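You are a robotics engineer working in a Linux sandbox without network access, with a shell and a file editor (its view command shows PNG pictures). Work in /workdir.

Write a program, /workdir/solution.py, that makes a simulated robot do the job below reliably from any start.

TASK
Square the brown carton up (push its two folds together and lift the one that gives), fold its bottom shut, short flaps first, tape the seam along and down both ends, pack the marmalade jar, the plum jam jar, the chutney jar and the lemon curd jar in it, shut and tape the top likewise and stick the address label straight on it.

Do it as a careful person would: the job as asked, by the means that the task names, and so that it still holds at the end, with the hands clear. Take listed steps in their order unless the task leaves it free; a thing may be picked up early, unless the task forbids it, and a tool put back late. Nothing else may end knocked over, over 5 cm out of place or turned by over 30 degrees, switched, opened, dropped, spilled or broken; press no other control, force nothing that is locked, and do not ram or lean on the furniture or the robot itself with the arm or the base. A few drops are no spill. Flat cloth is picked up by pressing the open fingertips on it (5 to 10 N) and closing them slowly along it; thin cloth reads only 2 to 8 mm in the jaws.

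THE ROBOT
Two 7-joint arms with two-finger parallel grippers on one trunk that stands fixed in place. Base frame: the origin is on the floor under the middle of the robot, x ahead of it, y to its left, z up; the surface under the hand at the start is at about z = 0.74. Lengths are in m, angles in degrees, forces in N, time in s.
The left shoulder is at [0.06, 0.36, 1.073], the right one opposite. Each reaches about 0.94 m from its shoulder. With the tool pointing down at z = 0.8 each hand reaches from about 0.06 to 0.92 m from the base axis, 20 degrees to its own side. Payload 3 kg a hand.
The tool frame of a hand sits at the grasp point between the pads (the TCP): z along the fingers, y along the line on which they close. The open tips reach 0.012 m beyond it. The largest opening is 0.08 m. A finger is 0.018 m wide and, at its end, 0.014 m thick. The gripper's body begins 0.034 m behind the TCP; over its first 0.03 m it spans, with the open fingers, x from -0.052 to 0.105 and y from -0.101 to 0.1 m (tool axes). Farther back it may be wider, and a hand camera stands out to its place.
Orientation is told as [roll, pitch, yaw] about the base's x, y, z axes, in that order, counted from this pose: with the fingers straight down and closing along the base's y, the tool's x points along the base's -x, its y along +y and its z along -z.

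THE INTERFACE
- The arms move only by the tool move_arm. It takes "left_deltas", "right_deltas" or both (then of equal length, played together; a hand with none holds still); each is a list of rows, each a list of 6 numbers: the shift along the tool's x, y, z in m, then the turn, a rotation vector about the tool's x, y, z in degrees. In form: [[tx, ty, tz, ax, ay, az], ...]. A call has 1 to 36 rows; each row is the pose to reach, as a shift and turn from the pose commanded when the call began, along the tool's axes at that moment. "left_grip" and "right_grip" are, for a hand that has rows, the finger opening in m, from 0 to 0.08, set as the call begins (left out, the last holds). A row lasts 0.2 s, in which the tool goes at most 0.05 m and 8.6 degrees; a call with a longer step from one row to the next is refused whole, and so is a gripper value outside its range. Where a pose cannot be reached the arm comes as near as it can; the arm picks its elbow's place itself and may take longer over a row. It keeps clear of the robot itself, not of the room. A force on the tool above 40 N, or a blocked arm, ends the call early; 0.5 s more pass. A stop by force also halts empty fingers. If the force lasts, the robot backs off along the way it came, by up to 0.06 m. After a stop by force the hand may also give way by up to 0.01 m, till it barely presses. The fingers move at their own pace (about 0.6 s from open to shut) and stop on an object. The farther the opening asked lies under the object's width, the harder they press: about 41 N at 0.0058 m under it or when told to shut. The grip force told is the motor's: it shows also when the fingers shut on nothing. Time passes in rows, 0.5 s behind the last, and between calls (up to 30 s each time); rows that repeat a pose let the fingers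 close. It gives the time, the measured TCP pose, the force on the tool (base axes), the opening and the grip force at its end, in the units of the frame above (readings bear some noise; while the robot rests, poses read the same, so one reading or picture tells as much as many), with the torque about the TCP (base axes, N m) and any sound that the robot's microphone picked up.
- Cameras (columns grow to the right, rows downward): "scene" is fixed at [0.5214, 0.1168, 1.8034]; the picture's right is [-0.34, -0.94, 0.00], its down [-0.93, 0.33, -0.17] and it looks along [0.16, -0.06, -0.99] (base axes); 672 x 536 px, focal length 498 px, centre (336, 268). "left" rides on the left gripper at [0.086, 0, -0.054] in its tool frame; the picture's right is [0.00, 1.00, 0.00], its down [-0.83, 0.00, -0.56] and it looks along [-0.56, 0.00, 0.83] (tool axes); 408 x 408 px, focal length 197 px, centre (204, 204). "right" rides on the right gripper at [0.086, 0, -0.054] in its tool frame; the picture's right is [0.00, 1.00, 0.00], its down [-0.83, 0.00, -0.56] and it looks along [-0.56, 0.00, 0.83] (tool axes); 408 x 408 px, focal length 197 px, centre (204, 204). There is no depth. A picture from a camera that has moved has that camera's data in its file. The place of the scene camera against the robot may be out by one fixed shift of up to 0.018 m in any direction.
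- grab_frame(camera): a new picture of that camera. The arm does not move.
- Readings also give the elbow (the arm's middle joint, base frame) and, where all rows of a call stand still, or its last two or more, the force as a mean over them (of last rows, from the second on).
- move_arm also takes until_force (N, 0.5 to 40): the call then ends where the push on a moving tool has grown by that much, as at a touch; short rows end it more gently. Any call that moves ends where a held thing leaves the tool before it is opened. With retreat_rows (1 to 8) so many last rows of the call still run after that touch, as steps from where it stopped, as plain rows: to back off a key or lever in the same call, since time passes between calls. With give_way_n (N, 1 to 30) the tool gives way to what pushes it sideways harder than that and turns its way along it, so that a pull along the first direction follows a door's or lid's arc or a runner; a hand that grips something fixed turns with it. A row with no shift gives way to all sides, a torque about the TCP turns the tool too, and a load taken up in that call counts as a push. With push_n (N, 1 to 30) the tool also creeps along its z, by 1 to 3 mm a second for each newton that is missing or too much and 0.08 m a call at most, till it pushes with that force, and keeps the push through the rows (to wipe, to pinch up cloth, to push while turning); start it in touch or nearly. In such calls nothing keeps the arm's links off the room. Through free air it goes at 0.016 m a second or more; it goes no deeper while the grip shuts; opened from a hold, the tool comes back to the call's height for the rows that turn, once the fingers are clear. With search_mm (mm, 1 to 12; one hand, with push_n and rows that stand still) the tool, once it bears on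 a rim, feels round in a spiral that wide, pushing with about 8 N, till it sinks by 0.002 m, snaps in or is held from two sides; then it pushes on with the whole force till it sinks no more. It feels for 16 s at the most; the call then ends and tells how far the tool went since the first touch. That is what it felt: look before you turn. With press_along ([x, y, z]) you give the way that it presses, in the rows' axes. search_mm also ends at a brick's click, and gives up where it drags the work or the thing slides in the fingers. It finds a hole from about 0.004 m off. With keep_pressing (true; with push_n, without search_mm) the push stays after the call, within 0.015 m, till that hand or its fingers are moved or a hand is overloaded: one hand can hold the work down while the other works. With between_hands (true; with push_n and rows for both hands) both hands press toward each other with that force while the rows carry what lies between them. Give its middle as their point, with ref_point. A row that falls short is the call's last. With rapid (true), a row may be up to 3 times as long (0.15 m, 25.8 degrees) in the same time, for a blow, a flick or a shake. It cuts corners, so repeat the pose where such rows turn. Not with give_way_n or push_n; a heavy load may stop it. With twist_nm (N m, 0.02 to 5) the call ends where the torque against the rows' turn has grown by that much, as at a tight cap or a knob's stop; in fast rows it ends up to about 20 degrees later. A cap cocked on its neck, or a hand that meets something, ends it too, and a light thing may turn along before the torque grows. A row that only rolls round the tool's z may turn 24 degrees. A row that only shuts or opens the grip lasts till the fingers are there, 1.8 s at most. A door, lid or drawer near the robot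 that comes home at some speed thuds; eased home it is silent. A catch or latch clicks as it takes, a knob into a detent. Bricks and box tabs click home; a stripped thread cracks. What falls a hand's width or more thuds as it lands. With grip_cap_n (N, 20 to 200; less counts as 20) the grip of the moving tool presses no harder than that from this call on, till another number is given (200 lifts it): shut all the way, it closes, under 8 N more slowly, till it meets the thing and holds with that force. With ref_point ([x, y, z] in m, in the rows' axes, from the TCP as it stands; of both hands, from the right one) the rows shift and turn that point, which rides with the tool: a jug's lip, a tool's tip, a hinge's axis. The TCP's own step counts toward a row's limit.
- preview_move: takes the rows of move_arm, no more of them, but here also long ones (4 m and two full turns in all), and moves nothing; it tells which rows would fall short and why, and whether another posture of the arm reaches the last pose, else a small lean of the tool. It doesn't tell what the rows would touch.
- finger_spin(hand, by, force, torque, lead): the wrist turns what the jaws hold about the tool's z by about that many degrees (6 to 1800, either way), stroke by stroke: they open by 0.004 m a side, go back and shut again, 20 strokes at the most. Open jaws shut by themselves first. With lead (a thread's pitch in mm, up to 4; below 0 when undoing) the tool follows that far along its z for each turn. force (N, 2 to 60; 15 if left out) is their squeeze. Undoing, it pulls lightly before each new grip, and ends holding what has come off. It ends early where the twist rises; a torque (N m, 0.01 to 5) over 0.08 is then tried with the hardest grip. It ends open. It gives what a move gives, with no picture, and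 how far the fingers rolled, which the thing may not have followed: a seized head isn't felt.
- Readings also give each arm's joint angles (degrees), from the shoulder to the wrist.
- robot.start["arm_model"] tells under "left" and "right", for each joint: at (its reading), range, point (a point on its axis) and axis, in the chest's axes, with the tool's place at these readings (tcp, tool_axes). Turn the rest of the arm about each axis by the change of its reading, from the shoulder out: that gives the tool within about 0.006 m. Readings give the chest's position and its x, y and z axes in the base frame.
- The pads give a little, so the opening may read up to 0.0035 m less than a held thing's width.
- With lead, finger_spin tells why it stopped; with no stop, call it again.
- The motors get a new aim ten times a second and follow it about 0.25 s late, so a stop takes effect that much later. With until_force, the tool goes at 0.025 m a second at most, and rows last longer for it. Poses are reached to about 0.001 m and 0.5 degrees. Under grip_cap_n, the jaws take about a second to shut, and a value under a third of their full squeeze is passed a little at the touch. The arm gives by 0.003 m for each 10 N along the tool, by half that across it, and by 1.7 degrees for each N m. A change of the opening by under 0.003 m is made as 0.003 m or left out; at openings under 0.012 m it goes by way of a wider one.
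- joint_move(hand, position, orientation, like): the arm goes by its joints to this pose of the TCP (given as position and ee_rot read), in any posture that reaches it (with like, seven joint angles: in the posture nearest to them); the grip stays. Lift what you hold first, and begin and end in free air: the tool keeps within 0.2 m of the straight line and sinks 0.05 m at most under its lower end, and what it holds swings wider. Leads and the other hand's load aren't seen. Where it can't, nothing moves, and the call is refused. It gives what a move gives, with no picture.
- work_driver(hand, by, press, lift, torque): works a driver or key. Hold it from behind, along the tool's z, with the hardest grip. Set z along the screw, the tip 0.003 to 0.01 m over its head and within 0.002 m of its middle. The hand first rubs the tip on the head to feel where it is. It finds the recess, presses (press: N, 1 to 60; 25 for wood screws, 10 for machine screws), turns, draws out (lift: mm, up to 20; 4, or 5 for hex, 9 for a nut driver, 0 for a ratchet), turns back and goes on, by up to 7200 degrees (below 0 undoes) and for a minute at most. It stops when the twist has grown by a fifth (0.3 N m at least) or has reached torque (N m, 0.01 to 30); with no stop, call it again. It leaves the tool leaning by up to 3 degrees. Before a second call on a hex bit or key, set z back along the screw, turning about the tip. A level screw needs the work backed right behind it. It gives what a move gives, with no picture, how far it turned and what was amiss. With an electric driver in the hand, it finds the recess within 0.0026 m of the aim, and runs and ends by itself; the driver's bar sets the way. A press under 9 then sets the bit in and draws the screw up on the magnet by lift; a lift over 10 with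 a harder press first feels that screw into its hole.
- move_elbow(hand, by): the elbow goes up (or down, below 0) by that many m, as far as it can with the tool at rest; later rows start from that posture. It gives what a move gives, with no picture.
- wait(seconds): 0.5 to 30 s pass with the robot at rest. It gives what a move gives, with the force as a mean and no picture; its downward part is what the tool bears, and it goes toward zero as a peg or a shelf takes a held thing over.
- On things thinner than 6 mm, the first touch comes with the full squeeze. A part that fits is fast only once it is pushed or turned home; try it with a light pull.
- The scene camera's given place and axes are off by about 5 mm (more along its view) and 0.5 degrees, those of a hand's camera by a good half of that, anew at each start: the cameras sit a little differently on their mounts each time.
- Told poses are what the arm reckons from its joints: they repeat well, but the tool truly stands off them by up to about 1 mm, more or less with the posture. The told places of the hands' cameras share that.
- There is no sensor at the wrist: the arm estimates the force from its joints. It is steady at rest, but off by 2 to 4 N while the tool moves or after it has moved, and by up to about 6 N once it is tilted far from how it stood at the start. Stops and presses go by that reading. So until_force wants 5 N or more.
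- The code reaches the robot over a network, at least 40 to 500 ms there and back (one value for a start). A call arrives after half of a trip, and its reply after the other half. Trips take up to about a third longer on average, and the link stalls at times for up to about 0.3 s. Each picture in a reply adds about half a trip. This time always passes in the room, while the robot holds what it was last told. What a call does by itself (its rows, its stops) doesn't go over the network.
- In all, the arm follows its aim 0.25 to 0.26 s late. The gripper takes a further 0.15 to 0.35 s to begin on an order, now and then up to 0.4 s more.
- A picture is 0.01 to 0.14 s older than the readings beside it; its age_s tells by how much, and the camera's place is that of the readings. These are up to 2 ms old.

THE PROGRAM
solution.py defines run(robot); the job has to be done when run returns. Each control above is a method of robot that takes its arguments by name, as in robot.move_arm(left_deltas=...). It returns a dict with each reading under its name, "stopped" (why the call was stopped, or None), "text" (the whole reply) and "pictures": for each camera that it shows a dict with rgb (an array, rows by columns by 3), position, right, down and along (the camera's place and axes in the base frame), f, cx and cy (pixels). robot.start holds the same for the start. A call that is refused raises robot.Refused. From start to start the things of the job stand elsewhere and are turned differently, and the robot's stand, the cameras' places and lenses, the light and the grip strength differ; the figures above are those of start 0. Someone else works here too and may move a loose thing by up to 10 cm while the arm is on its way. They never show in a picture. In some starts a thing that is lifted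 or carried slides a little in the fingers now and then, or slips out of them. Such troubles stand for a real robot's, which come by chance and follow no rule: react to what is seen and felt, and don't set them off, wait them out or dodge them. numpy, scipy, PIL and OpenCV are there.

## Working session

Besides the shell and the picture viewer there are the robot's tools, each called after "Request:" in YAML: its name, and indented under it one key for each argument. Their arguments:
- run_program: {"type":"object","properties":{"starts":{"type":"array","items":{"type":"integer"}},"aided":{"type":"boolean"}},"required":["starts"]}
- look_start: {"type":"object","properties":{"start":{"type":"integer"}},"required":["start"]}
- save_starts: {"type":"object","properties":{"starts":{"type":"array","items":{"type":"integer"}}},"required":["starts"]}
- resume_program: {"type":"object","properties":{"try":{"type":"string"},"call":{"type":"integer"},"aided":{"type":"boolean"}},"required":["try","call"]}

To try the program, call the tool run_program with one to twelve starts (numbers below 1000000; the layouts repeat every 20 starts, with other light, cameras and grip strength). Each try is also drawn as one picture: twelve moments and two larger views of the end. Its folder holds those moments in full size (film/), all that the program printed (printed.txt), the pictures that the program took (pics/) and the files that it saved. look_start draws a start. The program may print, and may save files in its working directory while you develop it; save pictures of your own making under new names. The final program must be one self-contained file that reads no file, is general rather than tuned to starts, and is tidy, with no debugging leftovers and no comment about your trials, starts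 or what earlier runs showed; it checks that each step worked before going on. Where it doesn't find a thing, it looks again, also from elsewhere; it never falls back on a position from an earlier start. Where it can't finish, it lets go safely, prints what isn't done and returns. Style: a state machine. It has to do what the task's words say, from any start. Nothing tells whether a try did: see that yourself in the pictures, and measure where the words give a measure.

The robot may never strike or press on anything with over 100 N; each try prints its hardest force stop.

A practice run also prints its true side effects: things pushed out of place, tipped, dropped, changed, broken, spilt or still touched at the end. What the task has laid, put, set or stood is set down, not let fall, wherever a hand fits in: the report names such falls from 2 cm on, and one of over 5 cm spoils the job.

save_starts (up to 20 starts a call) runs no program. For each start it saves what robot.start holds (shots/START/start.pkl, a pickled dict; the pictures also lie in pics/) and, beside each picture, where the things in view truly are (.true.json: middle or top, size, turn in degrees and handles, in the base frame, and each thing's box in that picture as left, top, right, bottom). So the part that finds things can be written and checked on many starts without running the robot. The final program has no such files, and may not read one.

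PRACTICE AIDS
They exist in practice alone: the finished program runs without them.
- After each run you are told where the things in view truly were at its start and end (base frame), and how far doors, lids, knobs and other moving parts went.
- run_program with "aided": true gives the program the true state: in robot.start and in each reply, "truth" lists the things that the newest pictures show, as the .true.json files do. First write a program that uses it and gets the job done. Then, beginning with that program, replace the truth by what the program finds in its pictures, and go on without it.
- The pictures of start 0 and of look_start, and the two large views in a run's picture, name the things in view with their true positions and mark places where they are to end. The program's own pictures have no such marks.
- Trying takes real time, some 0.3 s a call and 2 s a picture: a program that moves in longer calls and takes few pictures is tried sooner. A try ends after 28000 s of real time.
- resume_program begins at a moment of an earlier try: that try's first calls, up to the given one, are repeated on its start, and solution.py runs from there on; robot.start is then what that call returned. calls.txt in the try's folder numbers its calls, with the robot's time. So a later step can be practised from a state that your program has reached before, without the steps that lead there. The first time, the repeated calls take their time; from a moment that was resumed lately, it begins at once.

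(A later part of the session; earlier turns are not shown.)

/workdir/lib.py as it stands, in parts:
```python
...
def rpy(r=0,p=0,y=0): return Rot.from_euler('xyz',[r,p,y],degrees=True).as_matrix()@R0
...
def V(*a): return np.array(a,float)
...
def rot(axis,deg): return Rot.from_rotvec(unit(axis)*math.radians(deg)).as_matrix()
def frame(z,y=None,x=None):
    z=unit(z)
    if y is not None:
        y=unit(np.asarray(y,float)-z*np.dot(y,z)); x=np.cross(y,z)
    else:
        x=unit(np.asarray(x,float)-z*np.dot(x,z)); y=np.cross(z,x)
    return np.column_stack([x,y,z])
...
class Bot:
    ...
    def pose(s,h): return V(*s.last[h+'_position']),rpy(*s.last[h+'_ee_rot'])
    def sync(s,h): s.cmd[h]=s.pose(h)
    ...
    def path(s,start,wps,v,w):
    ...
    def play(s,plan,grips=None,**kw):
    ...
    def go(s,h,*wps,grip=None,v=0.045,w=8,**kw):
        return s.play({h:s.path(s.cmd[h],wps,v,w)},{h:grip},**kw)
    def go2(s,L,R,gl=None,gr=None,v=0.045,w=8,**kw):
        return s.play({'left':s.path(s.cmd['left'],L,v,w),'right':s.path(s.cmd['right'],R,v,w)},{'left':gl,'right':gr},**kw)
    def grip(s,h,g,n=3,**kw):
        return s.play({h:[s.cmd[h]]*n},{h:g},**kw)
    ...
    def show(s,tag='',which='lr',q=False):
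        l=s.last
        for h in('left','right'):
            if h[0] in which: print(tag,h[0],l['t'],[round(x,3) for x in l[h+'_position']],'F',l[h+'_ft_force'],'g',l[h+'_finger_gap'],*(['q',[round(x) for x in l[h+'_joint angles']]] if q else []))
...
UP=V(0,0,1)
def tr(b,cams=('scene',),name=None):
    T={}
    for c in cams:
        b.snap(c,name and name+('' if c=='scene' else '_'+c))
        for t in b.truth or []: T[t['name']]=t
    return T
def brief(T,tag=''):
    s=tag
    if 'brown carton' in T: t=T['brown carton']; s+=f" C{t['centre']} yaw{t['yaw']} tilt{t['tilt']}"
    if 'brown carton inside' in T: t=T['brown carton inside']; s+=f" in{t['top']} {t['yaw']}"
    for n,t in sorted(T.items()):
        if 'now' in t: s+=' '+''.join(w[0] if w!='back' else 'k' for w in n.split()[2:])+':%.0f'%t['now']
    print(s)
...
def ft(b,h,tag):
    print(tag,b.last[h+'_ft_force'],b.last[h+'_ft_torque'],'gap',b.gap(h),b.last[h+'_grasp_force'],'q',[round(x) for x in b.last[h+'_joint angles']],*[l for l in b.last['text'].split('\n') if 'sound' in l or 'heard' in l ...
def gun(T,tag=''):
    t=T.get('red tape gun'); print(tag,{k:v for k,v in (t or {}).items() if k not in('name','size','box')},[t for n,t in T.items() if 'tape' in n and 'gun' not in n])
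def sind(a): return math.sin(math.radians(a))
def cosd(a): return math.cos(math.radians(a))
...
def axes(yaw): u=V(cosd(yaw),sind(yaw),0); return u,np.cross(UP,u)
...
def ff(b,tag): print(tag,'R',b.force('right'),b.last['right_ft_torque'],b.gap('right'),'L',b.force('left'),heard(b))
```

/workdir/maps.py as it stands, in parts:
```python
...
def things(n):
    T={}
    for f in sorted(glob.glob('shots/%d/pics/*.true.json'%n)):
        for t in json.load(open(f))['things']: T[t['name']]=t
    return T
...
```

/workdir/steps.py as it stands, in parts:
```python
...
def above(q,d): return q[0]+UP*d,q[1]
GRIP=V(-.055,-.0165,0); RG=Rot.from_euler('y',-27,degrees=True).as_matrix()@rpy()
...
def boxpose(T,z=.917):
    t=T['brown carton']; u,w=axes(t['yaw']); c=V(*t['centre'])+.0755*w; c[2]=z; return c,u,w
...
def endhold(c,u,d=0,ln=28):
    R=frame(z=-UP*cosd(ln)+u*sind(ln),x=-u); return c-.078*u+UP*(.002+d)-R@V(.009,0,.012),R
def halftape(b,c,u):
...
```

```bash
cd /workdir; head -c 3000 runs/034_start5/printed.txt; ls runs; cat maps.py; python3 maps.py | head -60
```

```text
over [-0.7, 0.2, -0.3] [-0.01, -0.19, 0.17] gap 0.08 0.1 q [39, 34, 21, 89, -13, 60, -28]
STOP stopped in row 11 (left hand): the force on the tool changed by as much as was asked; the commanded pose now lies on the row's line, as far along as the tool got
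press [-0.9, -0.1, 0.2] [-0.1, -0.22, 0.12] gap 0.08 0.1 q [39, 36, 20, 90, -14, 57, -27]
-0.002100000000000088
90 [-0.7, -1.2, 2.6] [0.13, -0.17, -0.01] gap 0.0798 0.1 q [52, 34, 5, 90, -4, 55, 57]
 C[0.388, -0.27, 0.866] yaw-41.0 tilt90 in[0.438, -0.212, 0.911] -41.0 kbf:90 kw:93 fbf:90 ftf:1 lbf:90 lw:87 rbf:90 rtf:1 rw:87
180 [-1.1, 0.5, 3.1] [0.15, -0.09, 0.08] gap 0.08 0.1 q [101, 56, -64, 87, 53, 70, 119]
 C[0.439, -0.305, 0.866] yaw6.0 tilt90 in[0.432, -0.229, 0.911] 6.0 kbf:90 fbf:90 ftf:1 lbf:90 ltf:-1 lw:87 rbf:90 rtf:1 rw:87
 C[0.439, -0.305, 0.866] yaw6.0 tilt90 in[0.432, -0.229, 0.911] 6.0 kbf:90 kw:93 fbf:90 ftf:1 lbf:90 ltf:-1 lw:87 rbf:90 rtf:1 rw:87
[ 0.4311081 -0.2299136  0.917    ] [-0.9945219  -0.10452846 -0.        ]
  SHORT left row 2 (row 2: joint 7 at its end (1 is at the shoulder); short by 0.005 m and 9.0 degrees)
  off left 0.069 92.8
  SHORT left row 1 (row 1: joint 7 at its end (1 is at the shoulder); short by 0.004 m and 4.0 degrees)
  off left 0.0812 92.8
hold R [-1.1 -0.8 -4.1] [-0.13, -0.32, -0.05] 0.0221 L [-1.3 -0.7  0.3] 
STOP stopped in row 10 (left hand): the arm was blocked; the commanded pose is now the measured one
STOP stopped in row 3 (right hand): the force on the tool changed by as much as was asked; the commanded pose now lies on the row's line, as far along as the tool got
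touch R [-3.  -1.8 -5.2] [0.42, -0.34, -0.35] 0.0223 L [-2.9  0.1  0.6] 
z 0.05521223665730868
  SHORT right row 3 (row 3: the arm would meet the other arm; short by 0.011 m and 2.0 degrees)
  off right 0.0712 12.7
top R [-16.6 -20.9  -9.3] [0.2, -0.14, -0.52] 0.0221 L [-1.4 -0.7  0.2] 
  SHORT right row 1 (row 1: the arm would meet the other arm; short by 0.009 m and 1.0 degrees)
  off right 0.2424 47.6
corner R [-16.5 -21.   -9.4] [0.2, -0.13, -0.52] 0.0221 L [-1.3 -0.7  0.1] 
  SHORT right row 2 (row 2: the arm would meet the other arm; short by 0.006 m and 1.0 degrees)
  off right 0.1413 29.9
Traceback (most recent call last):
  File "solution.py", line 15, in run
    halftape(b,c,u)
    ~~~~~~~~^^^^^^^
  File "/workdir/steps.py", line 74, in halftape
    b.go('right',P(.10,-.001,12),v=.004,until_force=5); ff(b,'wall')
    ~~~~^^^^^^^^^^^^^^^^^^^^^^^^^^^^^^^^^^^^^^^^^^^^^^
  File "/workdir/lib.py", line 62, in go
    return s.play({h:s.path(s.cmd[h],wps,v,w)},{h:grip},**kw)
           ~~~~~~^^^^^^^^^^^^^^^^^^^^^^^^^^^^^^^^^^^^^^^^^^^^
  File "/workdir/lib.py", line 48, in play
    s.last=s.r.move_arm(**a,**kw)
           ~~~~~~~~~~~~^^^^^^^^^^
003_start6
004_start5
005_start5
006_start5
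007_start5
008_start5
009_start5
010_start5
011_start5
012_start5
013_start5
014_start5
015_start5
016_start5
017_start5
018_start5
019_start5
020_start5
021_start5
022_start5
023_start5
024_start5
025_start5
026_start5
027_start5
028_start5
029_start5
030_start5
031_start5
032_start5
033_start5
034_start5
import json,glob,numpy as np,cv2
from lib import *
def things(n):
    T={}
    for f in sorted(glob.glob('shots/%d/pics/*.true.json'%n)):
        for t in json.load(open(f))['things']: T[t['name']]=t
    return T
if __name__=='__main__':
    ims=[]
    for n in range(20):
        T=things(n); im=np.full((250,320,3),255,np.uint8)
        P=lambda p:(int(130-p[1]*200),int(245-p[0]*200))
        def rect(c,sx,sy,yaw,col):
            u=V(cosd(yaw),sind(yaw)); w=V(-u[1],u[0]); c=V(*c[:2])
            cv2.polylines(im,[np.array([P(c+a*u*sx/2+b*w*sy/2) for a,b in((1,1),(1,-1),(-1,-1),(-1,1))])],True,col,1)
        for k,t in T.items():
            if 'size' in t and 'centre' in t and 'yaw' in t and k!='brown carton':
                rect(t['centre'],*t['size'][:2],t['yaw'],(255,0,0) if 'red' in k else (0,0,0))
        if 'brown carton inside' in T:
            o,u,w=carton0(T); rect(o+0.075*u,.36,.253,T['brown carton inside']['yaw'],(160,100,0)); cv2.circle(im,P(o-.105*u-.127*w),3,(160,100,0),-1)
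            print(n,o.round(2)[:2],T['brown carton inside']['yaw'],[(k[:9],t['centre'][:2],t.get('yaw')) for k,t in T.items() if k in('red tray','red tape gun','carton leaflet','address label')])
        for y in(.36,-.36): cv2.circle(im,P((.06,y)),12,(0,0,255),1)
        cv2.line(im,P((0,0)),P((1.2,0)),(200,200,200),1);cv2.line(im,P((.5,1)),P((.5,-1)),(200,200,200),1)
        cv2.putText(im,str(n),(3,15),0,.5,(0,0,0),1); im[:,-1]=0; im[-1]=0; ims.append(im)
    Image.fromarray(np.vstack([np.hstack(ims[i:i+5]) for i in range(0,20,5)])).save('v/a.png')
0 [ 0.7  -0.18] -79.0 [('address l', [0.847, 0.098], -85.0), ('red tray', [0.651, 0.187], -107.0)]
1 [ 0.55 -0.15] -115.0 [('address l', [0.64, 0.129], -93.0), ('red tray', [0.471, 0.159], 111.0)]
2 [ 0.52 -0.14] -103.0 [('address l', [0.596, 0.075], -64.0), ('red tray', [0.414, 0.103], -3.0), ('carton le', [0.823, -0.265], -74.0)]
3 [ 0.54 -0.19] -95.0 [('address l', [0.663, 0.131], -120.0), ('carton le', [0.863, -0.251], -88.0)]
4 [ 0.54 -0.23] -104.0 [('address l', [0.653, 0.034], -96.0)]
5 [ 0.5  -0.19] -77.0 [('address l', [0.644, 0.118], -87.0), ('carton le', [0.861, -0.288], -82.0)]
6 [ 0.42 -0.14] -90.0 [('address l', [0.539, 0.115], -90.0), ('carton le', [0.76, -0.215], -90.0), ('red tray', [0.365, 0.105], -90.0), ('red tape ', [0.44, -0.535], 10.0)]
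7 [ 0.52 -0.22] -73.0 [('address l', [0.598, 0.05], -78.0), ('red tray', [0.409, 0.092], 169.0)]
8 [ 0.44 -0.16] -99.0 [('address l', [0.606, 0.144], -81.0), ('carton le', [0.816, -0.249], -94.0)]
9 [ 0.44 -0.14] -98.0 [('address l', [0.528, 0.059], -86.0), ('carton le', [0.795, -0.147], -87.0)]
10 [ 0.47 -0.17] -109.0 [('address l', [0.534, 0.095], -87.0), ('carton le', [0.767, -0.27], -104.0), ('red tape ', [0.442, -0.535], 17.0)]
11 [ 0.38 -0.29] 2.0 [('address l', [0.563, 0.066], -97.0), ('red tape ', [0.451, -0.537], -14.0), ('carton le', [0.807, -0.223], -85.0)]
12 [ 0.4 -0.2] -84.0 [('address l', [0.559, 0.031], -90.0), ('carton le', [0.787, -0.169], -96.0), ('red tape ', [0.442, -0.523], 14.0)]
13 [ 0.52 -0.04] -106.0 [('address l', [0.651, 0.201], -80.0), ('red tray', [0.463, 0.309], -101.0)]
14 [ 0.49 -0.13] -74.0 [('address l', [0.6, 0.134], -105.0), ('red tray', [0.419, 0.211], 72.0), ('carton le', [0.833, -0.14], -93.0)]
15 [ 0.42 -0.14] -90.0 [('address l', [0.539, 0.115], -90.0), ('carton le', [0.76, -0.215], -90.0)]
16 [ 0.45 -0.21] -76.0 [('address l', [0.54, -0.004], -97.0), ('carton le', [0.798, -0.32], -91.0)]
17 [ 0.39 -0.24] -100.0 [('address l', [0.541, 0.006], -85.0), ('red tray', [0.361, -0.002], 87.0), ('carton le', [0.791, -0.358], -82.0)]
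18 [ 0.41 -0.19] -98.0 [('address l', [0.547, 0.102], -98.0), ('carton le', [0.783, -0.201], -91.0)]
19 [ 0.51 -0.11] -58.0 [('address l', [0.612, 0.106], -102.0), ('carton le', [0.854, -0.162], -82.0)]
```

```bash
cd /workdir
cat > solution.py <<'E'
import sys
sys.path.insert(0,'/workdir')
from steps import *
def run(robot):
    b=Bot(robot); c=V(.4548,-.215,.917); yaw=-98; u,w=axes(yaw)
    def S(a,z): return c+UP*(.014+z),rpy(0,0,a)
    b.go('left',S(-40,.1),S(-110,.05),S(-185,.03),S(-185,.002),grip=.08); ft(b,'left','over')
    b.grip('left',None,5,push_n=12); ft(b,'left','press'); b.sync('left')
    z=b.pose('left')[0][2]-c[2]-.014; print(z)
    b.go('left',S(-95,z),S(-5,z),w=6,push_n=12); ft(b,'left','180'); b.sync('left')
    b.go('left',S(-5,.05),S(-60,.08)); T=tr(b); brief(T)
    c,u,w=boxpose(T); u=u*np.sign(-u[1]); print(c,u)
    if u[1]>-.9: return
    b.go('left',endhold(c,u,.06),endhold(c,u,.01),grip=.06); b.go('left',endhold(c,u,-.007),v=.004); ff(b,'hold')
    halftape(b,c,u)
    b.go('left',above(b.cmd['left'],.1),(c+.16*u-.13*np.cross(UP,u)+UP*.12,frame(z=-UP,x=u*.8-np.cross(UP,u)*.6)),grip=.08); brief(tr(b,('left','scene'),'end'))
E
```

```text
(no output)
```

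Request:
resume_program:
  try: "033_start5"
  call: 121
  aided: true

```text
start 5: the program ran to its end; ended at 214 s after 5 calls; force stops 0; side effects: parcel gun is still touched; picture: runs/035_start5/film.png
truly, at the start (base frame, m): brown carton middle [0.498, -0.186, 0.742], turned -77.0 degrees; marmalade jar middle [0.458, 0.146, 0.771], turned -103.0 degrees; brown carton inside top [0.454, -0.196, 0.818], turned -77.0 degrees; plum jam jar middle [0.456, 0.064, 0.771], turned -94.0 degrees; chutney jar middle [0.54, 0.145, 0.771], turned -85.0 degrees; lemon curd jar middle [0.538, 0.063, 0.771], turned -76.0 degrees; address label middle [0.644, 0.118, 0.815], turned -87.0 degrees; brown carton back top flap middle [0.617, -0.312, 0.751], turned to 0.0 degrees (shut 90.0, open 0.0); carton leaflet middle [0.861, -0.288, 0.873], turned -82.0 degrees; brown carton right top flap middle [0.62, -0.343, 0.744], turned to -0.0 degrees (shut 90.0, open 0.0); brown carton back wall middle [0.531, -0.332, 0.751], turned to 178.0 degrees (shut 90.0, open 0.0); label feeder middle [0.67, 0.12, 0.777], turned -87.0 degrees; brown carton front top flap middle [0.584, -0.166, 0.742], turned to 0.0 degrees (shut 90.0, open 0.0); brown carton right wall middle [0.538, -0.362, 0.744], turned to 2.0 degrees (shut 90.0, open 0.0); brown carton left top flap middle [0.574, -0.138, 0.748], turned to 0.0 degrees (shut 90.0, open 0.0); brown carton left wall middle [0.491, -0.156, 0.748], turned to 2.0 degrees (shut 90.0, open 0.0)
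truly, at the end (base frame, m): brown carton middle [0.475, -0.304, 0.866], turned 16.0 degrees; marmalade jar middle [0.458, 0.146, 0.771], turned -103.0 degrees; brown carton inside top [0.454, -0.23, 0.911], turned 16.0 degrees; plum jam jar middle [0.456, 0.064, 0.771], turned -94.0 degrees; chutney jar middle [0.54, 0.145, 0.771], turned -85.0 degrees; lemon curd jar middle [0.538, 0.063, 0.771], turned -76.0 degrees; address label middle [0.644, 0.118, 0.815], turned -87.0 degrees; red tape gun middle [0.413, -0.517, 1.117], turned 76.0 degrees; brown carton back bottom flap middle [0.45, -0.191, 0.917], turned to 90.3 degrees (shut 90.0, open 0.0); brown carton front bottom flap middle [0.464, -0.267, 0.917], turned to 90.3 degrees (shut 90.0, open 0.0); brown carton right bottom flap middle [0.523, -0.209, 0.913], turned to 90.0 degrees (shut 90.0, open 0.0); brown carton left bottom flap middle [0.391, -0.25, 0.913], turned to 90.0 degrees (shut 90.0, open 0.0); brown carton back wall middle [0.439, -0.155, 0.866], turned to 92.6 degrees (shut 90.0, open 0.0); brown carton right wall middle [0.56, -0.201, 0.866], turned to 87.4 degrees (shut 90.0, open 0.0); brown carton left wall middle [0.354, -0.258, 0.866], turned to 87.4 degrees (shut 90.0, open 0.0); brown carton front top flap middle [0.475, -0.304, 0.778], turned to 0.2 degrees (shut 90.0, open 0.0)
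truly, parts that move: brown carton back top flap turns from 90 (shut) to 0 (open) degrees: 0 at the start, 0 to 0 on the way, 0 at the end; brown carton right top flap turns from 90 (shut) to 0 (open) degrees: -0 at the start, -0 to 1.2 on the way, 1.2 at the end; brown carton back wall turns from 90 (shut) to 0 (open) degrees: 178 at the start, 92.6 to 178 on the way, 92.6 at the end; brown carton front top flap turns from 90 (shut) to 0 (open) degrees: 0 at the start, -0.8 to 0.4 on the way, 0.2 at the end; brown carton right wall turns from 90 (shut) to 0 (open) degrees: 2 at the start, 2 to 87.4 on the way, 87.4 at the end; brown carton left top flap turns from 90 (shut) to 0 (open) degrees: 0 at the start, 0 to 0 on the way, 0 at the end; brown carton left wall turns from 90 (shut) to 0 (open) degrees: 2 at the start, 2 to 87.4 on the way, 87.4 at the end; brown carton right bottom flap turns from 90 (shut) to 0 (open) degrees: 90 at the start, 90 to 90 on the way, 90 at the end
over [-1.3, -0.1, -0.9] [0.17, -0.06, 0.02] gap 0.08 0.1 q [28, 40, 35, 89, -25, 59, -116]
press [-1.7, 2.7, 11.4] [0.19, -0.17, 0.15] gap 0.08 0.1 q [28, 40, 35, 89, -25, 59, -115]
-0.00030000000000006584
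180 [0.2, -0.4, 12.3] [0.61, -0.3, -0.14] gap 0.08 0.1 q [52, 34, 4, 90, -3, 55, 52]
 C[0.475, -0.304, 0.866] yaw16.0 tilt90 in[0.454, -0.23, 0.911] 16.0 kbf:90 kw:93 fbf:90 ftf:0 lbf:90 lw:87 rbf:90 rw:87
[ 0.45418938 -0.23142474  0.917     ] [-0.9612617  -0.27563736 -0.        ]
```

```bash
cd /workdir; tail -8 runs/035_start5/calls.txt | cut -c1-150; cat > solution.py <<'E'
import sys
sys.path.insert(0,'/workdir')
from steps import *
def spin(b,c,a0,a1,rho,turns,off=0,F=12):
    def S(f,z):
        a=a0+(a1-a0)*f; R=rpy(0,0,a); k=rho*min(1,6*f,6-6*f)
        return c+UP*(.014+z)+k*V(cosd(360*turns*f),sind(360*turns*f),0)+off*R[:,0],R
    b.go('left',S(0,.05),S(0,.002),grip=.08)
    b.grip('left',None,4,push_n=F); b.sync('left')
    z=b.pose('left')[0][2]-c[2]-.014
    b.play({'left':[S(f,z) for f in np.linspace(0,1,37)[1:]]},push_n=F); ft(b,'left','spun'); b.sync('left')
    b.go('left',S(1,.05)); T=tr(b); brief(T); return T
def run(robot):
    b=Bot(robot); c=V(.454,-.2314,.917)
    T=spin(b,c,-5,-185,.02,4); c,u,w=boxpose(T)
    T=spin(b,c,-185,-5,.012,4); c,u,w=boxpose(T)
    T=spin(b,c,-5,-185,.03,3); c,u,w=boxpose(T)
E
```

```text
119 189.4 s move_arm
120 196.2 s move_arm
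121 196.3 s grab_frame
122 203.2 s move_arm
123 204.8 s move_arm
124 211.4 s move_arm
125 213.8 s move_arm
126 213.9 s grab_frame
```

Request:
resume_program:
  try: "035_start5"
  call: 125
  aided: true

```text
start 5: the program ran to its end; ended at 250 s after 15 calls; force stops 0; side effects: parcel gun is still touched; picture: runs/036_start5/film.png
truly, at the start (base frame, m): brown carton middle [0.498, -0.186, 0.742], turned -77.0 degrees; marmalade jar middle [0.458, 0.146, 0.771], turned -103.0 degrees; brown carton inside top [0.454, -0.196, 0.818], turned -77.0 degrees; plum jam jar middle [0.456, 0.064, 0.771], turned -94.0 degrees; chutney jar middle [0.54, 0.145, 0.771], turned -85.0 degrees; lemon curd jar middle [0.538, 0.063, 0.771], turned -76.0 degrees; address label middle [0.644, 0.118, 0.815], turned -87.0 degrees; brown carton back top flap middle [0.617, -0.312, 0.751], turned to 0.0 degrees (shut 90.0, open 0.0); carton leaflet middle [0.861, -0.288, 0.873], turned -82.0 degrees; brown carton right top flap middle [0.62, -0.343, 0.744], turned to -0.0 degrees (shut 90.0, open 0.0); brown carton back wall middle [0.531, -0.332, 0.751], turned to 178.0 degrees (shut 90.0, open 0.0); label feeder middle [0.67, 0.12, 0.777], turned -87.0 degrees; brown carton front top flap middle [0.584, -0.166, 0.742], turned to 0.0 degrees (shut 90.0, open 0.0); brown carton right wall middle [0.538, -0.362, 0.744], turned to 2.0 degrees (shut 90.0, open 0.0); brown carton left top flap middle [0.574, -0.138, 0.748], turned to 0.0 degrees (shut 90.0, open 0.0); brown carton left wall middle [0.491, -0.156, 0.748], turned to 2.0 degrees (shut 90.0, open 0.0)
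truly, at the end (base frame, m): brown carton middle [0.419, -0.16, 0.866], turned -155.0 degrees; marmalade jar middle [0.458, 0.146, 0.771], turned -103.0 degrees; brown carton inside top [0.452, -0.229, 0.911], turned -155.0 degrees; plum jam jar middle [0.456, 0.064, 0.771], turned -94.0 degrees; address label middle [0.644, 0.118, 0.815], turned -87.0 degrees; brown carton back bottom flap middle [0.462, -0.267, 0.917], turned to 90.3 degrees (shut 90.0, open 0.0); brown carton front bottom flap middle [0.435, -0.194, 0.917], turned to 90.3 degrees (shut 90.0, open 0.0); red tape gun middle [0.413, -0.517, 1.117], turned 76.0 degrees; brown carton left bottom flap middle [0.51, -0.199, 0.913], turned to 90.0 degrees (shut 90.0, open 0.0); brown carton right bottom flap middle [0.387, -0.261, 0.913], turned to 90.0 degrees (shut 90.0, open 0.0); brown carton back wall middle [0.479, -0.301, 0.866], turned to 92.6 degrees (shut 90.0, open 0.0); brown carton right wall middle [0.352, -0.276, 0.866], turned to 87.4 degrees (shut 90.0, open 0.0); brown carton back top flap middle [0.478, -0.3, 0.778], turned to 1.2 degrees (shut 90.0, open 0.0); brown carton front top flap middle [0.419, -0.16, 0.778], turned to 0.9 degrees (shut 90.0, open 0.0); brown carton right top flap middle [0.353, -0.276, 0.782], turned to 1.2 degrees (shut 90.0, open 0.0); red tray middle [0.498, 0.105, 0.746], turned -91.0 degrees
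truly, parts that move: brown carton back top flap turns from 90 (shut) to 0 (open) degrees: 0 at the start, 0 to 1.6 on the way, 1.2 at the end; brown carton right top flap turns from 90 (shut) to 0 (open) degrees: -0 at the start, -0 to 1.2 on the way, 1.2 at the end; brown carton back wall turns from 90 (shut) to 0 (open) degrees: 178 at the start, 92.5 to 178 on the way, 92.6 at the end; brown carton front top flap turns from 90 (shut) to 0 (open) degrees: 0 at the start, -0.8 to 1.2 on the way, 0.9 at the end; brown carton right wall turns from 90 (shut) to 0 (open) degrees: 2 at the start, 2 to 87.5 on the way, 87.4 at the end; brown carton left top flap turns from 90 (shut) to 0 (open) degrees: 0 at the start, 0 to 0 on the way, 0 at the end; brown carton left wall turns from 90 (shut) to 0 (open) degrees: 2 at the start, 2 to 87.5 on the way, 87.4 at the end; brown carton right bottom flap turns from 90 (shut) to 0 (open) degrees: 90 at the start, 90 to 90 on the way, 90 at the end
spun [-4.3, 0.5, 14.1] [0.06, -0.12, 0.51] gap 0.0798 0.1 q [29, 43, 36, 85, -28, 61, -113]
 C[0.416, -0.167, 0.866] yaw-149.0 tilt90 in[0.456, -0.233, 0.911] -149.0 kbf:90 ktf:1 kw:93 fbf:90 ftf:1 lbf:90 rbf:90 rw:87
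spun [-0.3, 1.3, 10.7] [0.1, -0.14, -0.23] gap 0.0798 0.0 q [52, 37, 6, 86, -4, 57, 53]
 C[0.479, -0.301, 0.866] yaw19.0 tilt90 in[0.455, -0.228, 0.911] 19.0 kbf:90 kw:92 fbf:90 ftf:0 lbf:90 lw:88 rbf:90 rw:88
spun [-0.1, -0.1, 10.8] [0.2, -0.11, 0.47] gap 0.0798 0.1 q [28, 43, 37, 85, -28, 61, -113]
 C[0.419, -0.16, 0.866] yaw-155.0 tilt90 in[0.452, -0.229, 0.911] -155.0 kbf:90 ktf:1 kw:93 fbf:90 ftf:1 lbf:90 rbf:90 rw:87
```

```bash
cd /workdir
ls runs/026_start5 runs/033_start5 shots/5 shots/5/pics; grep -l "tape gun" shots/*/pics/*.true.json | tr '\n' ' '; python3 - <<'E'
import json,glob
for f in sorted(glob.glob('/workdir/runs/02[4-6]_start5/printed.txt')):
    print(f); print(open(f).read()[:900])
E
```

```text
runs/026_start5:
calls.txt
d1.json
d1.png
d1_left.json
d1_left.png
film
film.png
near.json
near.png
near_left.json
near_left.png
pics
press.json
press.png
press_left.json
press_left.png
printed.txt
solution.py

runs/033_start5:
calls.txt
end_left.json
end_left.png
film
film.png
pics
printed.txt
solution.py

shots/5:
pics
start.pkl

shots/5/pics:
000_left.json
000_left.png
000_left.true.json
000_right.json
000_right.png
000_right.true.json
000_scene.json
000_scene.png
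000_scene.true.json
shots/10/pics/000_left.true.json shots/10/pics/000_right.true.json shots/10/pics/000_scene.true.json shots/11/pics/000_left.true.json shots/11/pics/000_right.true.json shots/11/pics/000_scene.true.json shots/12/pics/000_left.true.json shots/12/pics/000_right.true.json shots/12/pics/000_scene.true.json shots/6/pics/000_left.true.json shots/6/pics/000_right.true.json shots/6/pics/000_scene.true.json /workdir/runs/024_start5/printed.txt
press [-0.4, 2.1, 8.9] [0.01, -0.17, 0.1] gap 0.0596 0.1 q [34, 47, 25, 73, -20, 65, 119]
drag [1.0, 0.9, 5.4] [0.24, -0.11, 0.15] gap 0.0605 1.1 q [103, 58, -67, 86, 55, 72, 119]
drag C[0.376, -0.204, 0.866] yaw-99.0 tilt90 kbf:84 ktf:-2 kw:92 fbf:84 ftf:5 lbf:90 ltf:-1 lw:88 rbf:90 rtf:1 rw:88
 C[0.377, -0.205, 0.866] yaw-99.0 tilt90 kbf:48 ktf:-0 kw:93 fbf:48 ftf:2 lbf:90 ltf:-1 lw:87 rbf:89 rtf:1 rw:87
Traceback (most recent call last):
  File "solution.py", line 14, in run
    T=tr(b); brief(T); c,u,w=boxpose(T)
                             ~~~~~~~^^^
  File "/workdir/steps.py", line 58, in boxpose
    c=V(*T['brown carton inside']['top']); c[2]=z; u,w=axes(T['brown car
/workdir/runs/025_start5/printed.txt
jm [-0.9, -1.5, -1.7] [-0.01, 0.01, 0.11] gap 0.06 0.1 q [88, 22, -32, 111, 3, 5, 12]
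hold [-0.9, -3.9, 24.8] [1.77, 1.31, 0.08] gap 0.0405 1.6 q [80, 34, -22, 112, 5, -6, 12]
hold C[0.376, -0.163, 0.866] yaw-106.0 tilt90 in[0.45, -0.185, 0.911] -106.0 kbf:73 ktf:-0 kw:90 fbf:80 ftf:1 rtf:1 rw:90
lift [-0.8, 0.8, -5.6] [-0.37, 0.28, 0.06] gap 0.0221 26.7 q [5, -15, -27, 134, -8, 60, -20]
 {'centre': [0.533, -0.527, 1.041], 'yaw': 3.0, 'tilt': 29, 'foot_top_z': [0.941, 1.14], 'handles': [[0.453, -0.548, 1.086]]} []
STOP stopped in row 20 (right hand): the arm was blocked (upper arm on the other arm); the commanded pose is now the measured one
wall [-0.5, -4.5, -3.5] [-0.12, -0.34, -0.33] gap 0.0221 27.0 q [19, 51, -13, 25, 52, 154, 60]
 {'centre': [0.552, -0.089, 1.172], 'yaw': -68.0, 'tilt': 85, 'foot_top_z': [1.01, 1.335], 'handles': [[0.543, -0.092, 1.267]]} []
 C[0.371, -0.157, 0.866]
/workdir/runs/026_start5/printed.txt
hold [-1.0, -0.8, 9.3] [0.11, -0.1, 0.24] gap 0.0393 0.1 q [92, 31, -47, 112, 63, 46, -92]
near [-2.6, -3.1, -3.9] [-0.34, -0.2, -0.01] gap 0.0221 27.1 q [20, 6, -19, 104, 25, 126, 2]
   L [-0.8 -1.1  7.9]
 {'centre': [0.454, -0.22, 1.107], 'yaw': 71.0, 'tilt': 87, 'foot_top_z': [0.94, 1.274], 'handles': [[0.441, -0.267, 1.189]]} []
 C[0.378, -0.205, 0.866] yaw-98.0 tilt90 in[0.454, -0.216, 0.911] -98.0 kbf:90 ktf:1 kw:93 fbf:90 ftf:1 lbf:90 ltf:-1 lw:87 rbf:90 rtf:1 rw:87
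STOP stopped in row 2 (right hand): the force on the tool changed by as much as was asked; the commanded pose now lies on the row's line, as far along as the tool got
touch [-2.7, -4.3, -2.5] [-0.21, -0.24, -0.14] gap 0.0221 26.9 q [20, 6, -19, 104, 25, 125, 2]
dz 0.03932287890376629
press [-3.6, -8.4, 2.4] [-0.39, -0.15, -0.1] gap 0.0221 26.8 q [20, 6, -19, 104, 25, 126, 2]
   L [-2.   2.3  0.7]
 {'centre': [0.454, -0
```

```bash
cd /workdir; cat runs/025_start5/solution.py | head -40; cat runs/026_start5/solution.py | head -30; python3 -c "
from maps import *
for n in (5,6,10,11,12):
    T=things(n); print(n,T.get('red tape gun'))
print(things(6)['address label'],things(6)['label feeder'],things(6)['red tray'],things(6)['marmalade jar'])
"
```

```text
import sys
sys.path.insert(0,'/workdir')
from steps import *
def run(robot):
    b=Bot(robot); c=V(.452,-.2195,.917); u,w=axes(-99)
    g=V(.54,-.528,.769); G=rot(UP,3); p=g+G@GRIP
    H=holdpose(c+.05*u+UP*.002,-48,46)
    b.go('left',(V(.45,-.05,1.1),rpy(0,0,0)))
    b.jm('left',*above(H,.14),like=[69,33,-7,119,1,-22,4]); ft(b,'left','jm')
    b.go2([above(H,.12),above(H,.065)],[(p+UP*.1,G@rpy()),(p,G@rpy())],.08,.06)
    b.go('left',above(H,.025),v=.01); b.go('left',H,v=.006,grip=.04); ft(b,'left','hold'); brief(tr(b,name='hold'),'hold')
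    b.grip('right',0,5)
    b.go('right',(p+UP*.12,None),v=.02); b.go('right',(p+UP*.3,None)); ft(b,'right','lift'); gun(tr(b,('right',),'lift'))
    b.go('right',gtool(c+.25*u+.08*w+UP*.1,u,70),gtool(c+.08*w+UP*.14,u,90),gtool(c-.16*u+.05*w+UP*.1,u,105),gtool(c-.15*u+UP*.02,u,120),gtool(c-.14*u-UP*.045,u,125))
    ft(b,'right','wall'); T=tr(b,name='wall'); gun(T); brief(T); print(c,u)
import sys
sys.path.insert(0,'/workdir')
from steps import *
def run(robot):
    b=Bot(robot); c=V(.452,-.2195,.917); u,w=axes(-99)
    g=V(.54,-.528,.769); G=rot(UP,3); p=g+G@GRIP
    R=frame(z=-UP*cosd(25)+u*sind(25),x=-u); H=(c-.07*u+UP*.002-R@V(.009,0,.012),R)
    b.go('left',(c+UP*.1,None),v=.02)
    b.go('left',(V(.45,-.05,1.1),rpy(0,0,0)),above(H,.12),above(H,.065),grip=.07)
    b.go('left',above(H,.025),v=.01); b.go('left',H,v=.006,grip=.04); ft(b,'left','hold')
    b.go('right',(p+UP*.1,G@rpy()),(p,G@rpy()),grip=.06)
    b.grip('right',0,5)
    b.go('right',(p+UP*.12,None),v=.02); b.go('right',(p+UP*.3,None))
    b.go('right',gtool(c+.25*u+.04*w+UP*.08,u,60),gtool(c+.0*u+UP*.04,u,70))
    def chk(tag):
        ft(b,'right',tag); print('   L',b.force('left')); T=tr(b,('scene','left'),name=tag); gun(T); brief(T)
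    chk('near')
    b.go('right',gtool(c-UP*.0,u,70),v=.004,until_force=6); ft(b,'right','touch')
    dz=b.pose('right')[0][2]-gtool(c,u,70)[0][2]; print('dz',dz); r=c+UP*(dz-.004)
    b.go('right',gtool(r,u,70),v=.004); chk('press')
    b.go('right',gtool(r+.04*u,u,70),v=.008); ft(b,'right','d0')
    b.go('right',gtool(r+.08*u,u,70),v=.008); chk('d1')
5 None
6 {'name': 'red tape gun', 'centre': [0.44, -0.535, 0.769], 'size': [0.307, 0.125, 0.058], 'yaw': 10.0, 'tilt': 0, 'foot_top_z': [0.74, 0.798], 'handles': [[0.351, -0.568, 0.769]], 'box': [610, 194, 672, 324]}
10 {'name': 'red tape gun', 'centre': [0.442, -0.535, 0.769], 'size': [0.307, 0.125, 0.058], 'yaw': 17.0, 'tilt': 0, 'foot_top_z': [0.74, 0.798], 'handles': [[0.358, -0.578, 0.769]], 'box': [601, 256, 672, 376]}
11 {'name': 'red tape gun', 'centre': [0.451, -0.537, 0.769], 'size': [0.307, 0.125, 0.058], 'yaw': -14.0, 'tilt': 0, 'foot_top_z': [0.74, 0.798], 'handles': [[0.356, -0.532, 0.769]], 'box': [436, 94, 494, 186]}
12 {'name': 'red tape gun', 'centre': [0.442, -0.523, 0.769], 'size': [0.307, 0.125, 0.058], 'yaw': 14.0, 'tilt': 0, 'foot_top_z': [0.74, 0.798], 'handles': [[0.356, -0.563, 0.769]], 'box': [410, 93, 529, 130]}
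{'name': 'address label', 'centre': [0.539, 0.115, 0.815], 'size': [0.076, 0.114, 0.0], 'yaw': -90.0, 'tilt': 0, 'foot_top_z': [0.814, 0.816], 'box': [217, 161, 274, 228]} {'name': 'label feeder', 'centre': [0.565, 0.115, 0.777], 'size': [0.12, 0.118, 0.075], 'yaw': -90.0, 'tilt': 0, 'foot_top_z': [0.74, 0.815], 'box': [206, 147, 292, 231]} {'name': 'red tray', 'centre': [0.365, 0.105, 0.746], 'size': [0.18, 0.18, 0.012], 'yaw': -90.0, 'tilt': 0, 'foot_top_z': [0.74, 0.752], 'box': [177, 257, 306, 376]} {'name': 'marmalade jar', 'centre': [0.324, 0.146, 0.771], 'size': [0.047, 0.047, 0.054], 'yaw': -102.0, 'tilt': 0, 'foot_top_z': [0.744, 0.798], 'box': [192, 313, 229, 353]}
```

```bash
cd /workdir; cat >> steps.py <<'E'
def spin(b,c,by,F=12):
    a0,a1=-90-by/2,-90+by/2; turns=max(1,round(abs(by)/45))
    def S(f,z):
        R=rpy(0,0,a0+(a1-a0)*f); k=.022*min(1,1.5*turns*f,1.5*turns*(1-f))
        return c+UP*(.014+z)+k*V(cosd(360*turns*f),sind(360*turns*f),0),R
    b.go('left',(c+UP*.08,rpy(0,0,-90)),S(0,.04),S(0,.002),grip=.08)
    b.grip('left',None,4,push_n=F); b.sync('left')
    z=b.pose('left')[0][2]-c[2]-.014
    b.play({'left':[S(f,z) for f in np.linspace(0,1,9*turns+1)[1:]]},push_n=F); b.sync('left')
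    b.go('left',S(1,.05))
def putgun(b,g,yaw):
    G=rot(UP,yaw); p=g+G@GRIP
    b.go('right',(p+UP*.25,G@rpy()),(p+UP*.04,G@RG))
    b.go('right',(p-UP*.01,G@RG),v=.005,until_force=5); ff(b,'gun down'); print(b.pose('right')[0]-p)
    b.grip('right',.06,4); b.go('right',(p+G@RG@V(0,0,-.08),G@RG),(p+UP*.25,G@rpy()))
def tumble(b,c,u,dest,yaw1,gap=.05,sq=.004):
    w=np.cross(UP,u); yaw0=math.degrees(math.atan2(u[1],u[0])); m0=c-UP*.0885
    def H(s,f,off,lift=0):
        a=-90*f; Q=rot(UP,(yaw1-yaw0)*f)@rot(u,a); n=-s*u
        R=rot(u,45)@frame(z=n-UP,x=n+UP); p=s*u*(.1083+off)-.04*w+UP*(.0885-.04)-R@V(.009,0,.012)
        m=m0+(dest-m0)*f; m[2]=.74+.0885*cosd(a)+.0765*abs(sind(a))+lift
        return m+Q@p,Q@R
    def two(*ks,**kw): b.go2([H(-1,*k) for k in ks],[H(1,*k) for k in ks],**kw)
    b.go2([above(H(-1,0,.03),.1),H(-1,0,.015)],[above(H(1,0,.03),.1),H(1,0,.015)],gap,gap); b.show('near',q=1)
    two((0,-sq),v=.005); b.show('squeeze')
    two((0,-sq,.015),*[(f,-sq,.015) for f in np.linspace(0,1,16)[1:]],(1,-sq,.001),v=.02); b.show('turned',q=1); brief(tr(b,name='turned'))
    two((1,.02),v=.01); two((1,.04,.12))
E
cat > solution.py <<'E'
import sys
sys.path.insert(0,'/workdir')
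from steps import *
def run(robot):
    b=Bot(robot); c=V(.4548,-.215,.917); yaw=-98; u,w=axes(yaw)
    spin(b,c,192); T=tr(b); brief(T)
    c,u,w=boxpose(T); u=u*np.sign(-u[1]); print(c,u)
    if u[1]>-.9: return
    b.go('left',endhold(c,u,.06),endhold(c,u,.01),grip=.06); b.go('left',endhold(c,u,-.007),v=.004); ff(b,'hold')
    halftape(b,c,u)
    b.go('left',above(b.cmd['left'],.1),(c+.16*u-.13*np.cross(UP,u)+UP*.12,frame(z=-UP,x=u*.8-np.cross(UP,u)*.6)),grip=.08); brief(tr(b,('left',),'end'))
    b.go('left',(V(.42,0,1.1),rpy(0,0,-45)))
    putgun(b,V(.54,-.528,.769),3); T=tr(b,('scene','right'),'put'); gun(T); brief(T)
    c,u,w=boxpose(T); u=u*np.sign(-u[1])
    tumble(b,c,u,V(.50,-.22,0),-112); brief(tr(b,name='lying'))
E
```

```text
(no output)
```

Request:
resume_program:
  try: "033_start5"
  call: 121
  aided: true

```text
start 5: the program ran to its end; ended at 272 s after 31 calls; force stops 0; side effects: none; picture: runs/037_start5/film.png
truly, at the start (base frame, m): brown carton middle [0.498, -0.186, 0.742], turned -77.0 degrees; marmalade jar middle [0.458, 0.146, 0.771], turned -103.0 degrees; brown carton inside top [0.454, -0.196, 0.818], turned -77.0 degrees; plum jam jar middle [0.456, 0.064, 0.771], turned -94.0 degrees; chutney jar middle [0.54, 0.145, 0.771], turned -85.0 degrees; lemon curd jar middle [0.538, 0.063, 0.771], turned -76.0 degrees; address label middle [0.644, 0.118, 0.815], turned -87.0 degrees; brown carton back top flap middle [0.617, -0.312, 0.751], turned to 0.0 degrees (shut 90.0, open 0.0); carton leaflet middle [0.861, -0.288, 0.873], turned -82.0 degrees; brown carton right top flap middle [0.62, -0.343, 0.744], turned to -0.0 degrees (shut 90.0, open 0.0); brown carton back wall middle [0.531, -0.332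, 0.751], turned to 178.0 degrees (shut 90.0, open 0.0); label feeder middle [0.67, 0.12, 0.777], turned -87.0 degrees; brown carton front top flap middle [0.584, -0.166, 0.742], turned to 0.0 degrees (shut 90.0, open 0.0); brown carton right wall middle [0.538, -0.362, 0.744], turned to 2.0 degrees (shut 90.0, open 0.0); brown carton left top flap middle [0.574, -0.138, 0.748], turned to 0.0 degrees (shut 90.0, open 0.0); brown carton left wall middle [0.491, -0.156, 0.748], turned to 2.0 degrees (shut 90.0, open 0.0)
truly, at the end (base frame, m): brown carton middle [0.535, -0.241, 0.866], turned 72.0 degrees; marmalade jar middle [0.458, 0.146, 0.771], turned -103.0 degrees; brown carton inside top [0.461, -0.217, 0.911], turned 72.0 degrees; plum jam jar middle [0.456, 0.064, 0.771], turned -94.0 degrees; chutney jar middle [0.54, 0.145, 0.771], turned -85.0 degrees; lemon curd jar middle [0.538, 0.063, 0.771], turned -76.0 degrees; address label middle [0.644, 0.118, 0.815], turned -87.0 degrees; brown carton left bottom flap middle [0.443, -0.28, 0.913], turned to 90.0 degrees (shut 90.0, open 0.0); brown carton left wall middle [0.43, -0.316, 0.866], turned to 87.4 degrees (shut 90.0, open 0.0); brown carton front bottom flap middle [0.498, -0.229, 0.917], turned to 90.3 degrees (shut 90.0, open 0.0); brown carton back bottom flap middle [0.427, -0.199, 0.917], turned to 90.3 degrees (shut 90.0, open 0.0); brown carton left top flap middle [0.43, -0.316, 0.782], turned to -0.8 degrees (shut 90.0, open 0.0); brown carton right wall middle [0.495, -0.112, 0.866], turned to 87.4 degrees (shut 90.0, open 0.0); brown carton back wall middle [0.39, -0.188, 0.866], turned to 92.6 degrees (shut 90.0, open 0.0); brown carton front top flap middle [0.534, -0.24, 0.778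], turned to 1.2 degrees (shut 90.0, open 0.0); red tape gun middle [0.541, -0.526, 0.769], turned 3.0 degrees
truly, parts that move: brown carton back top flap turns from 90 (shut) to 0 (open) degrees: 0 at the start, -0.6 to 1.3 on the way, 0.1 at the end; brown carton right top flap turns from 90 (shut) to 0 (open) degrees: -0 at the start, -0 to 1.2 on the way, 1.2 at the end; brown carton back wall turns from 90 (shut) to 0 (open) degrees: 178 at the start, 92.6 to 178 on the way, 92.6 at the end; brown carton front top flap turns from 90 (shut) to 0 (open) degrees: 0 at the start, -0.5 to 1.2 on the way, 1.2 at the end; brown carton right wall turns from 90 (shut) to 0 (open) degrees: 2 at the start, 2 to 87.4 on the way, 87.4 at the end; brown carton left top flap turns from 90 (shut) to 0 (open) degrees: 0 at the start, -0.8 to 0 on the way, -0.8 at the end; brown carton left wall turns from 90 (shut) to 0 (open) degrees: 2 at the start, 2 to 87.4 on the way, 87.4 at the end; brown carton right bottom flap turns from 90 (shut) to 0 (open) degrees: 90 at the start, 90 to 90 on the way, 90 at the end
[0.54, -0.47, -0.24] 0.0219 L [-2.2  0.6  3. ] heard: rip, rip
corner R [-2.1 -1.9 -4.7] [-0.21, -0.23, -0.21] 0.0221 L [-1.9  0.1  2.8] 
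STOP stopped in row 6 (right hand): the force on the tool changed by as much as was asked; the commanded pose now lies on the row's line, as far along as the tool got
wall R [-2.  -2.8 -4.8] [-0.25, -0.17, -0.17] 0.0221 L [-1.3 -0.8  0.3] heard: rip
a 0.11490221489021886 roller u0.116 z0.001 phi11.8 lat-0.0 w-0.001
leg R [-3.4 -1.7 -2.8] [-0.32, -0.53, -0.2] 0.0221 L [-1.9 -0.7 -0.3] 
off R [-1.6 -2.2 -5.7] [-0.08, -0.17, -0.17] 0.0221 L [-1.1 -0.4  0.7] heard: snap
 in[0.461, -0.217, 0.911] 72.0 kbf:90 ktf:0 kw:93 fbf:90 lbf:90 ltf:-1 lw:87
STOP stopped in row 10 (right hand): the force on the tool changed by as much as was asked; the commanded pose now lies on the row's line, as far along as the tool got
gun down R [-0.1 -0.6 -3.6] [0.11, 0.14, -0.09] 0.0221 L [-1.1  0.6 -0.2] 
[0.00076108 0.00055586 0.0011    ]
 {'centre': [0.541, -0.526, 0.769], 'yaw': 3.0, 'tilt': 0, 'foot_top_z': [0.74, 0.798], 'handles': [[0.449, -0.548, 0.769]]} []
 C[0.535, -0.241, 0.866] yaw72.0 tilt90 in[0.461, -0.217, 0.911] 72.0 kbf:90 ktf:0 kw:93 fbf:90 ftf:1 lbf:90 ltf:-1 lw:87
  off left 0.1256 15.3
  SHORT right row 12 (row 12: joint 4 at its end (1 is at the shoulder); short by 0.004 m and 2.0 degrees)
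  off right 0.1156 17.5
near l 263.4 [0.463, -0.051, 1.002] F [-0.9, -1.3, -0.2] g 0.0499 q [38, 2, 5, 134, 96, 29, -3]
near r 263.4 [0.396, -0.381, 0.984] F [-1.0, -1.4, -0.4] g 0.0499 q [-16, -36, -3, 174, 75, 45, -6]
  off left 0.1239 15.4
  SHORT right row 4 (row 4: joint 4 at its end (1 is at the shoulder); short by 0.006 m and 1.0 degrees)
  off right 0.1095 15.3
squeeze l 265.6 [0.454, -0.065, 1.0] F [-0.4, -2.1, -1.6] g 0.0499
squeeze r 265.6 [0.397, -0.375, 0.972] F [-1.4, -0.9, 1.2] g 0.0499
  off left 0.2163 92.1
  SHORT right row 1 (row 1: joint 4 at its end (1 is at the shoulder); short by 0.019 m and 3.0 degrees)
  off right 0.1551 92.8
turned l 266.4 [0.453, -0.067, 1.014] F [-0.5, -2.2, -2.7] g 0.0499 q [40, 2, 6, 134, 95, 27, -1]
turned r 266.4 [0.397, -0.374, 0.971] F [-1.2, -1.4, 1.1] g 0.0499 q [-47, -38, 30, 174, 90, 63, -10]
 C[0.535, -0.241, 0.866] yaw72.0 tilt90 in[0.461, -0.217, 0.911] 72.0 kbf:90 ktf:0 kw:93 fbf:90 lbf:90 ltf:-1 lw:87 rbf:90 rw:87
  off left 0.2168 92.1
  off left 0.2669 92.5
 C[0.535, -0.241, 0.866] yaw72.0 tilt90 in[0.461, -0.217, 0.911] 72.0 kbf:90 ktf:0 kw:93 fbf:90 ftf:1 lbf:90 ltf:-1 lw:87
```

```bash
cd /workdir; head -12 runs/037_start5/printed.txt; tail -32 runs/037_start5/calls.txt | tr '\n' ';'
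```

```text
 C[0.529, -0.243, 0.866] yaw71.0 tilt90 in[0.456, -0.219, 0.911] 71.0 kbf:90 ktf:1 kw:93 fbf:90 lbf:90 lw:87 rbf:90 rw:87
[ 0.45761335 -0.2184196   0.917     ] [-0.32556815 -0.94551858 -0.        ]
hold R [-1.3 -0.4 -4.9] [-0.23, -0.36, 0.05] 0.0221 L [-3.3 -0.3 29.4] 
STOP stopped in row 5 (right hand): the force on the tool changed by as much as was asked; the commanded pose now lies on the row's line, as far along as the tool got
touch R [-3.7 -1.1 -3.8] [-0.15, -0.38, -0.09] 0.0221 L [-2.6  0.5  2.7] heard: rip
z 0.010612236657308706
top R [-1.4 -0.5  2.8] [0.54, -0.47, -0.24] 0.0219 L [-2.2  0.6  3. ] heard: rip, rip
corner R [-2.1 -1.9 -4.7] [-0.21, -0.23, -0.21] 0.0221 L [-1.9  0.1  2.8] 
STOP stopped in row 6 (right hand): the force on the tool changed by as much as was asked; the commanded pose now lies on the row's line, as far along as the tool got
wall R [-2.  -2.8 -4.8] [-0.25, -0.17, -0.17] 0.0221 L [-1.3 -0.8  0.3] heard: rip
a 0.11490221489021886 roller u0.116 z0.001 phi11.8 lat-0.0 w-0.001
leg R [-3.4 -1.7 -2.8] [-0.32, -0.53, -0.2] 0.0221 L [-1.9 -0.7 -0.3] 
121 196.3 s grab_frame;122 203.0 s move_arm;123 204.4 s move_arm;124 212.2 s move_arm;125 213.2 s move_arm;126 213.3 s grab_frame;127 217.3 s move_arm;128 218.9 s move_arm;129 221.8 s move_arm;130 223.4 s move_arm;131 226.6 s move_arm;132 232.3 s move_arm;133 234.1 s move_arm;134 234.2 s grab_frame;135 236.8 s move_arm;136 239.8 s move_arm;137 244.8 s move_arm;138 244.9 s grab_frame;139 247.6 s move_arm;140 251.5 s move_arm;141 254.0 s move_arm;142 256.0 s move_arm;143 259.1 s move_arm;144 259.2 s grab_frame;145 259.5 s grab_frame;146 263.4 s move_arm;147 265.6 s move_arm;148 266.4 s move_arm;149 266.4 s grab_frame;150 270.2 s move_arm;151 271.4 s move_arm;152 271.5 s grab_frame;
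```

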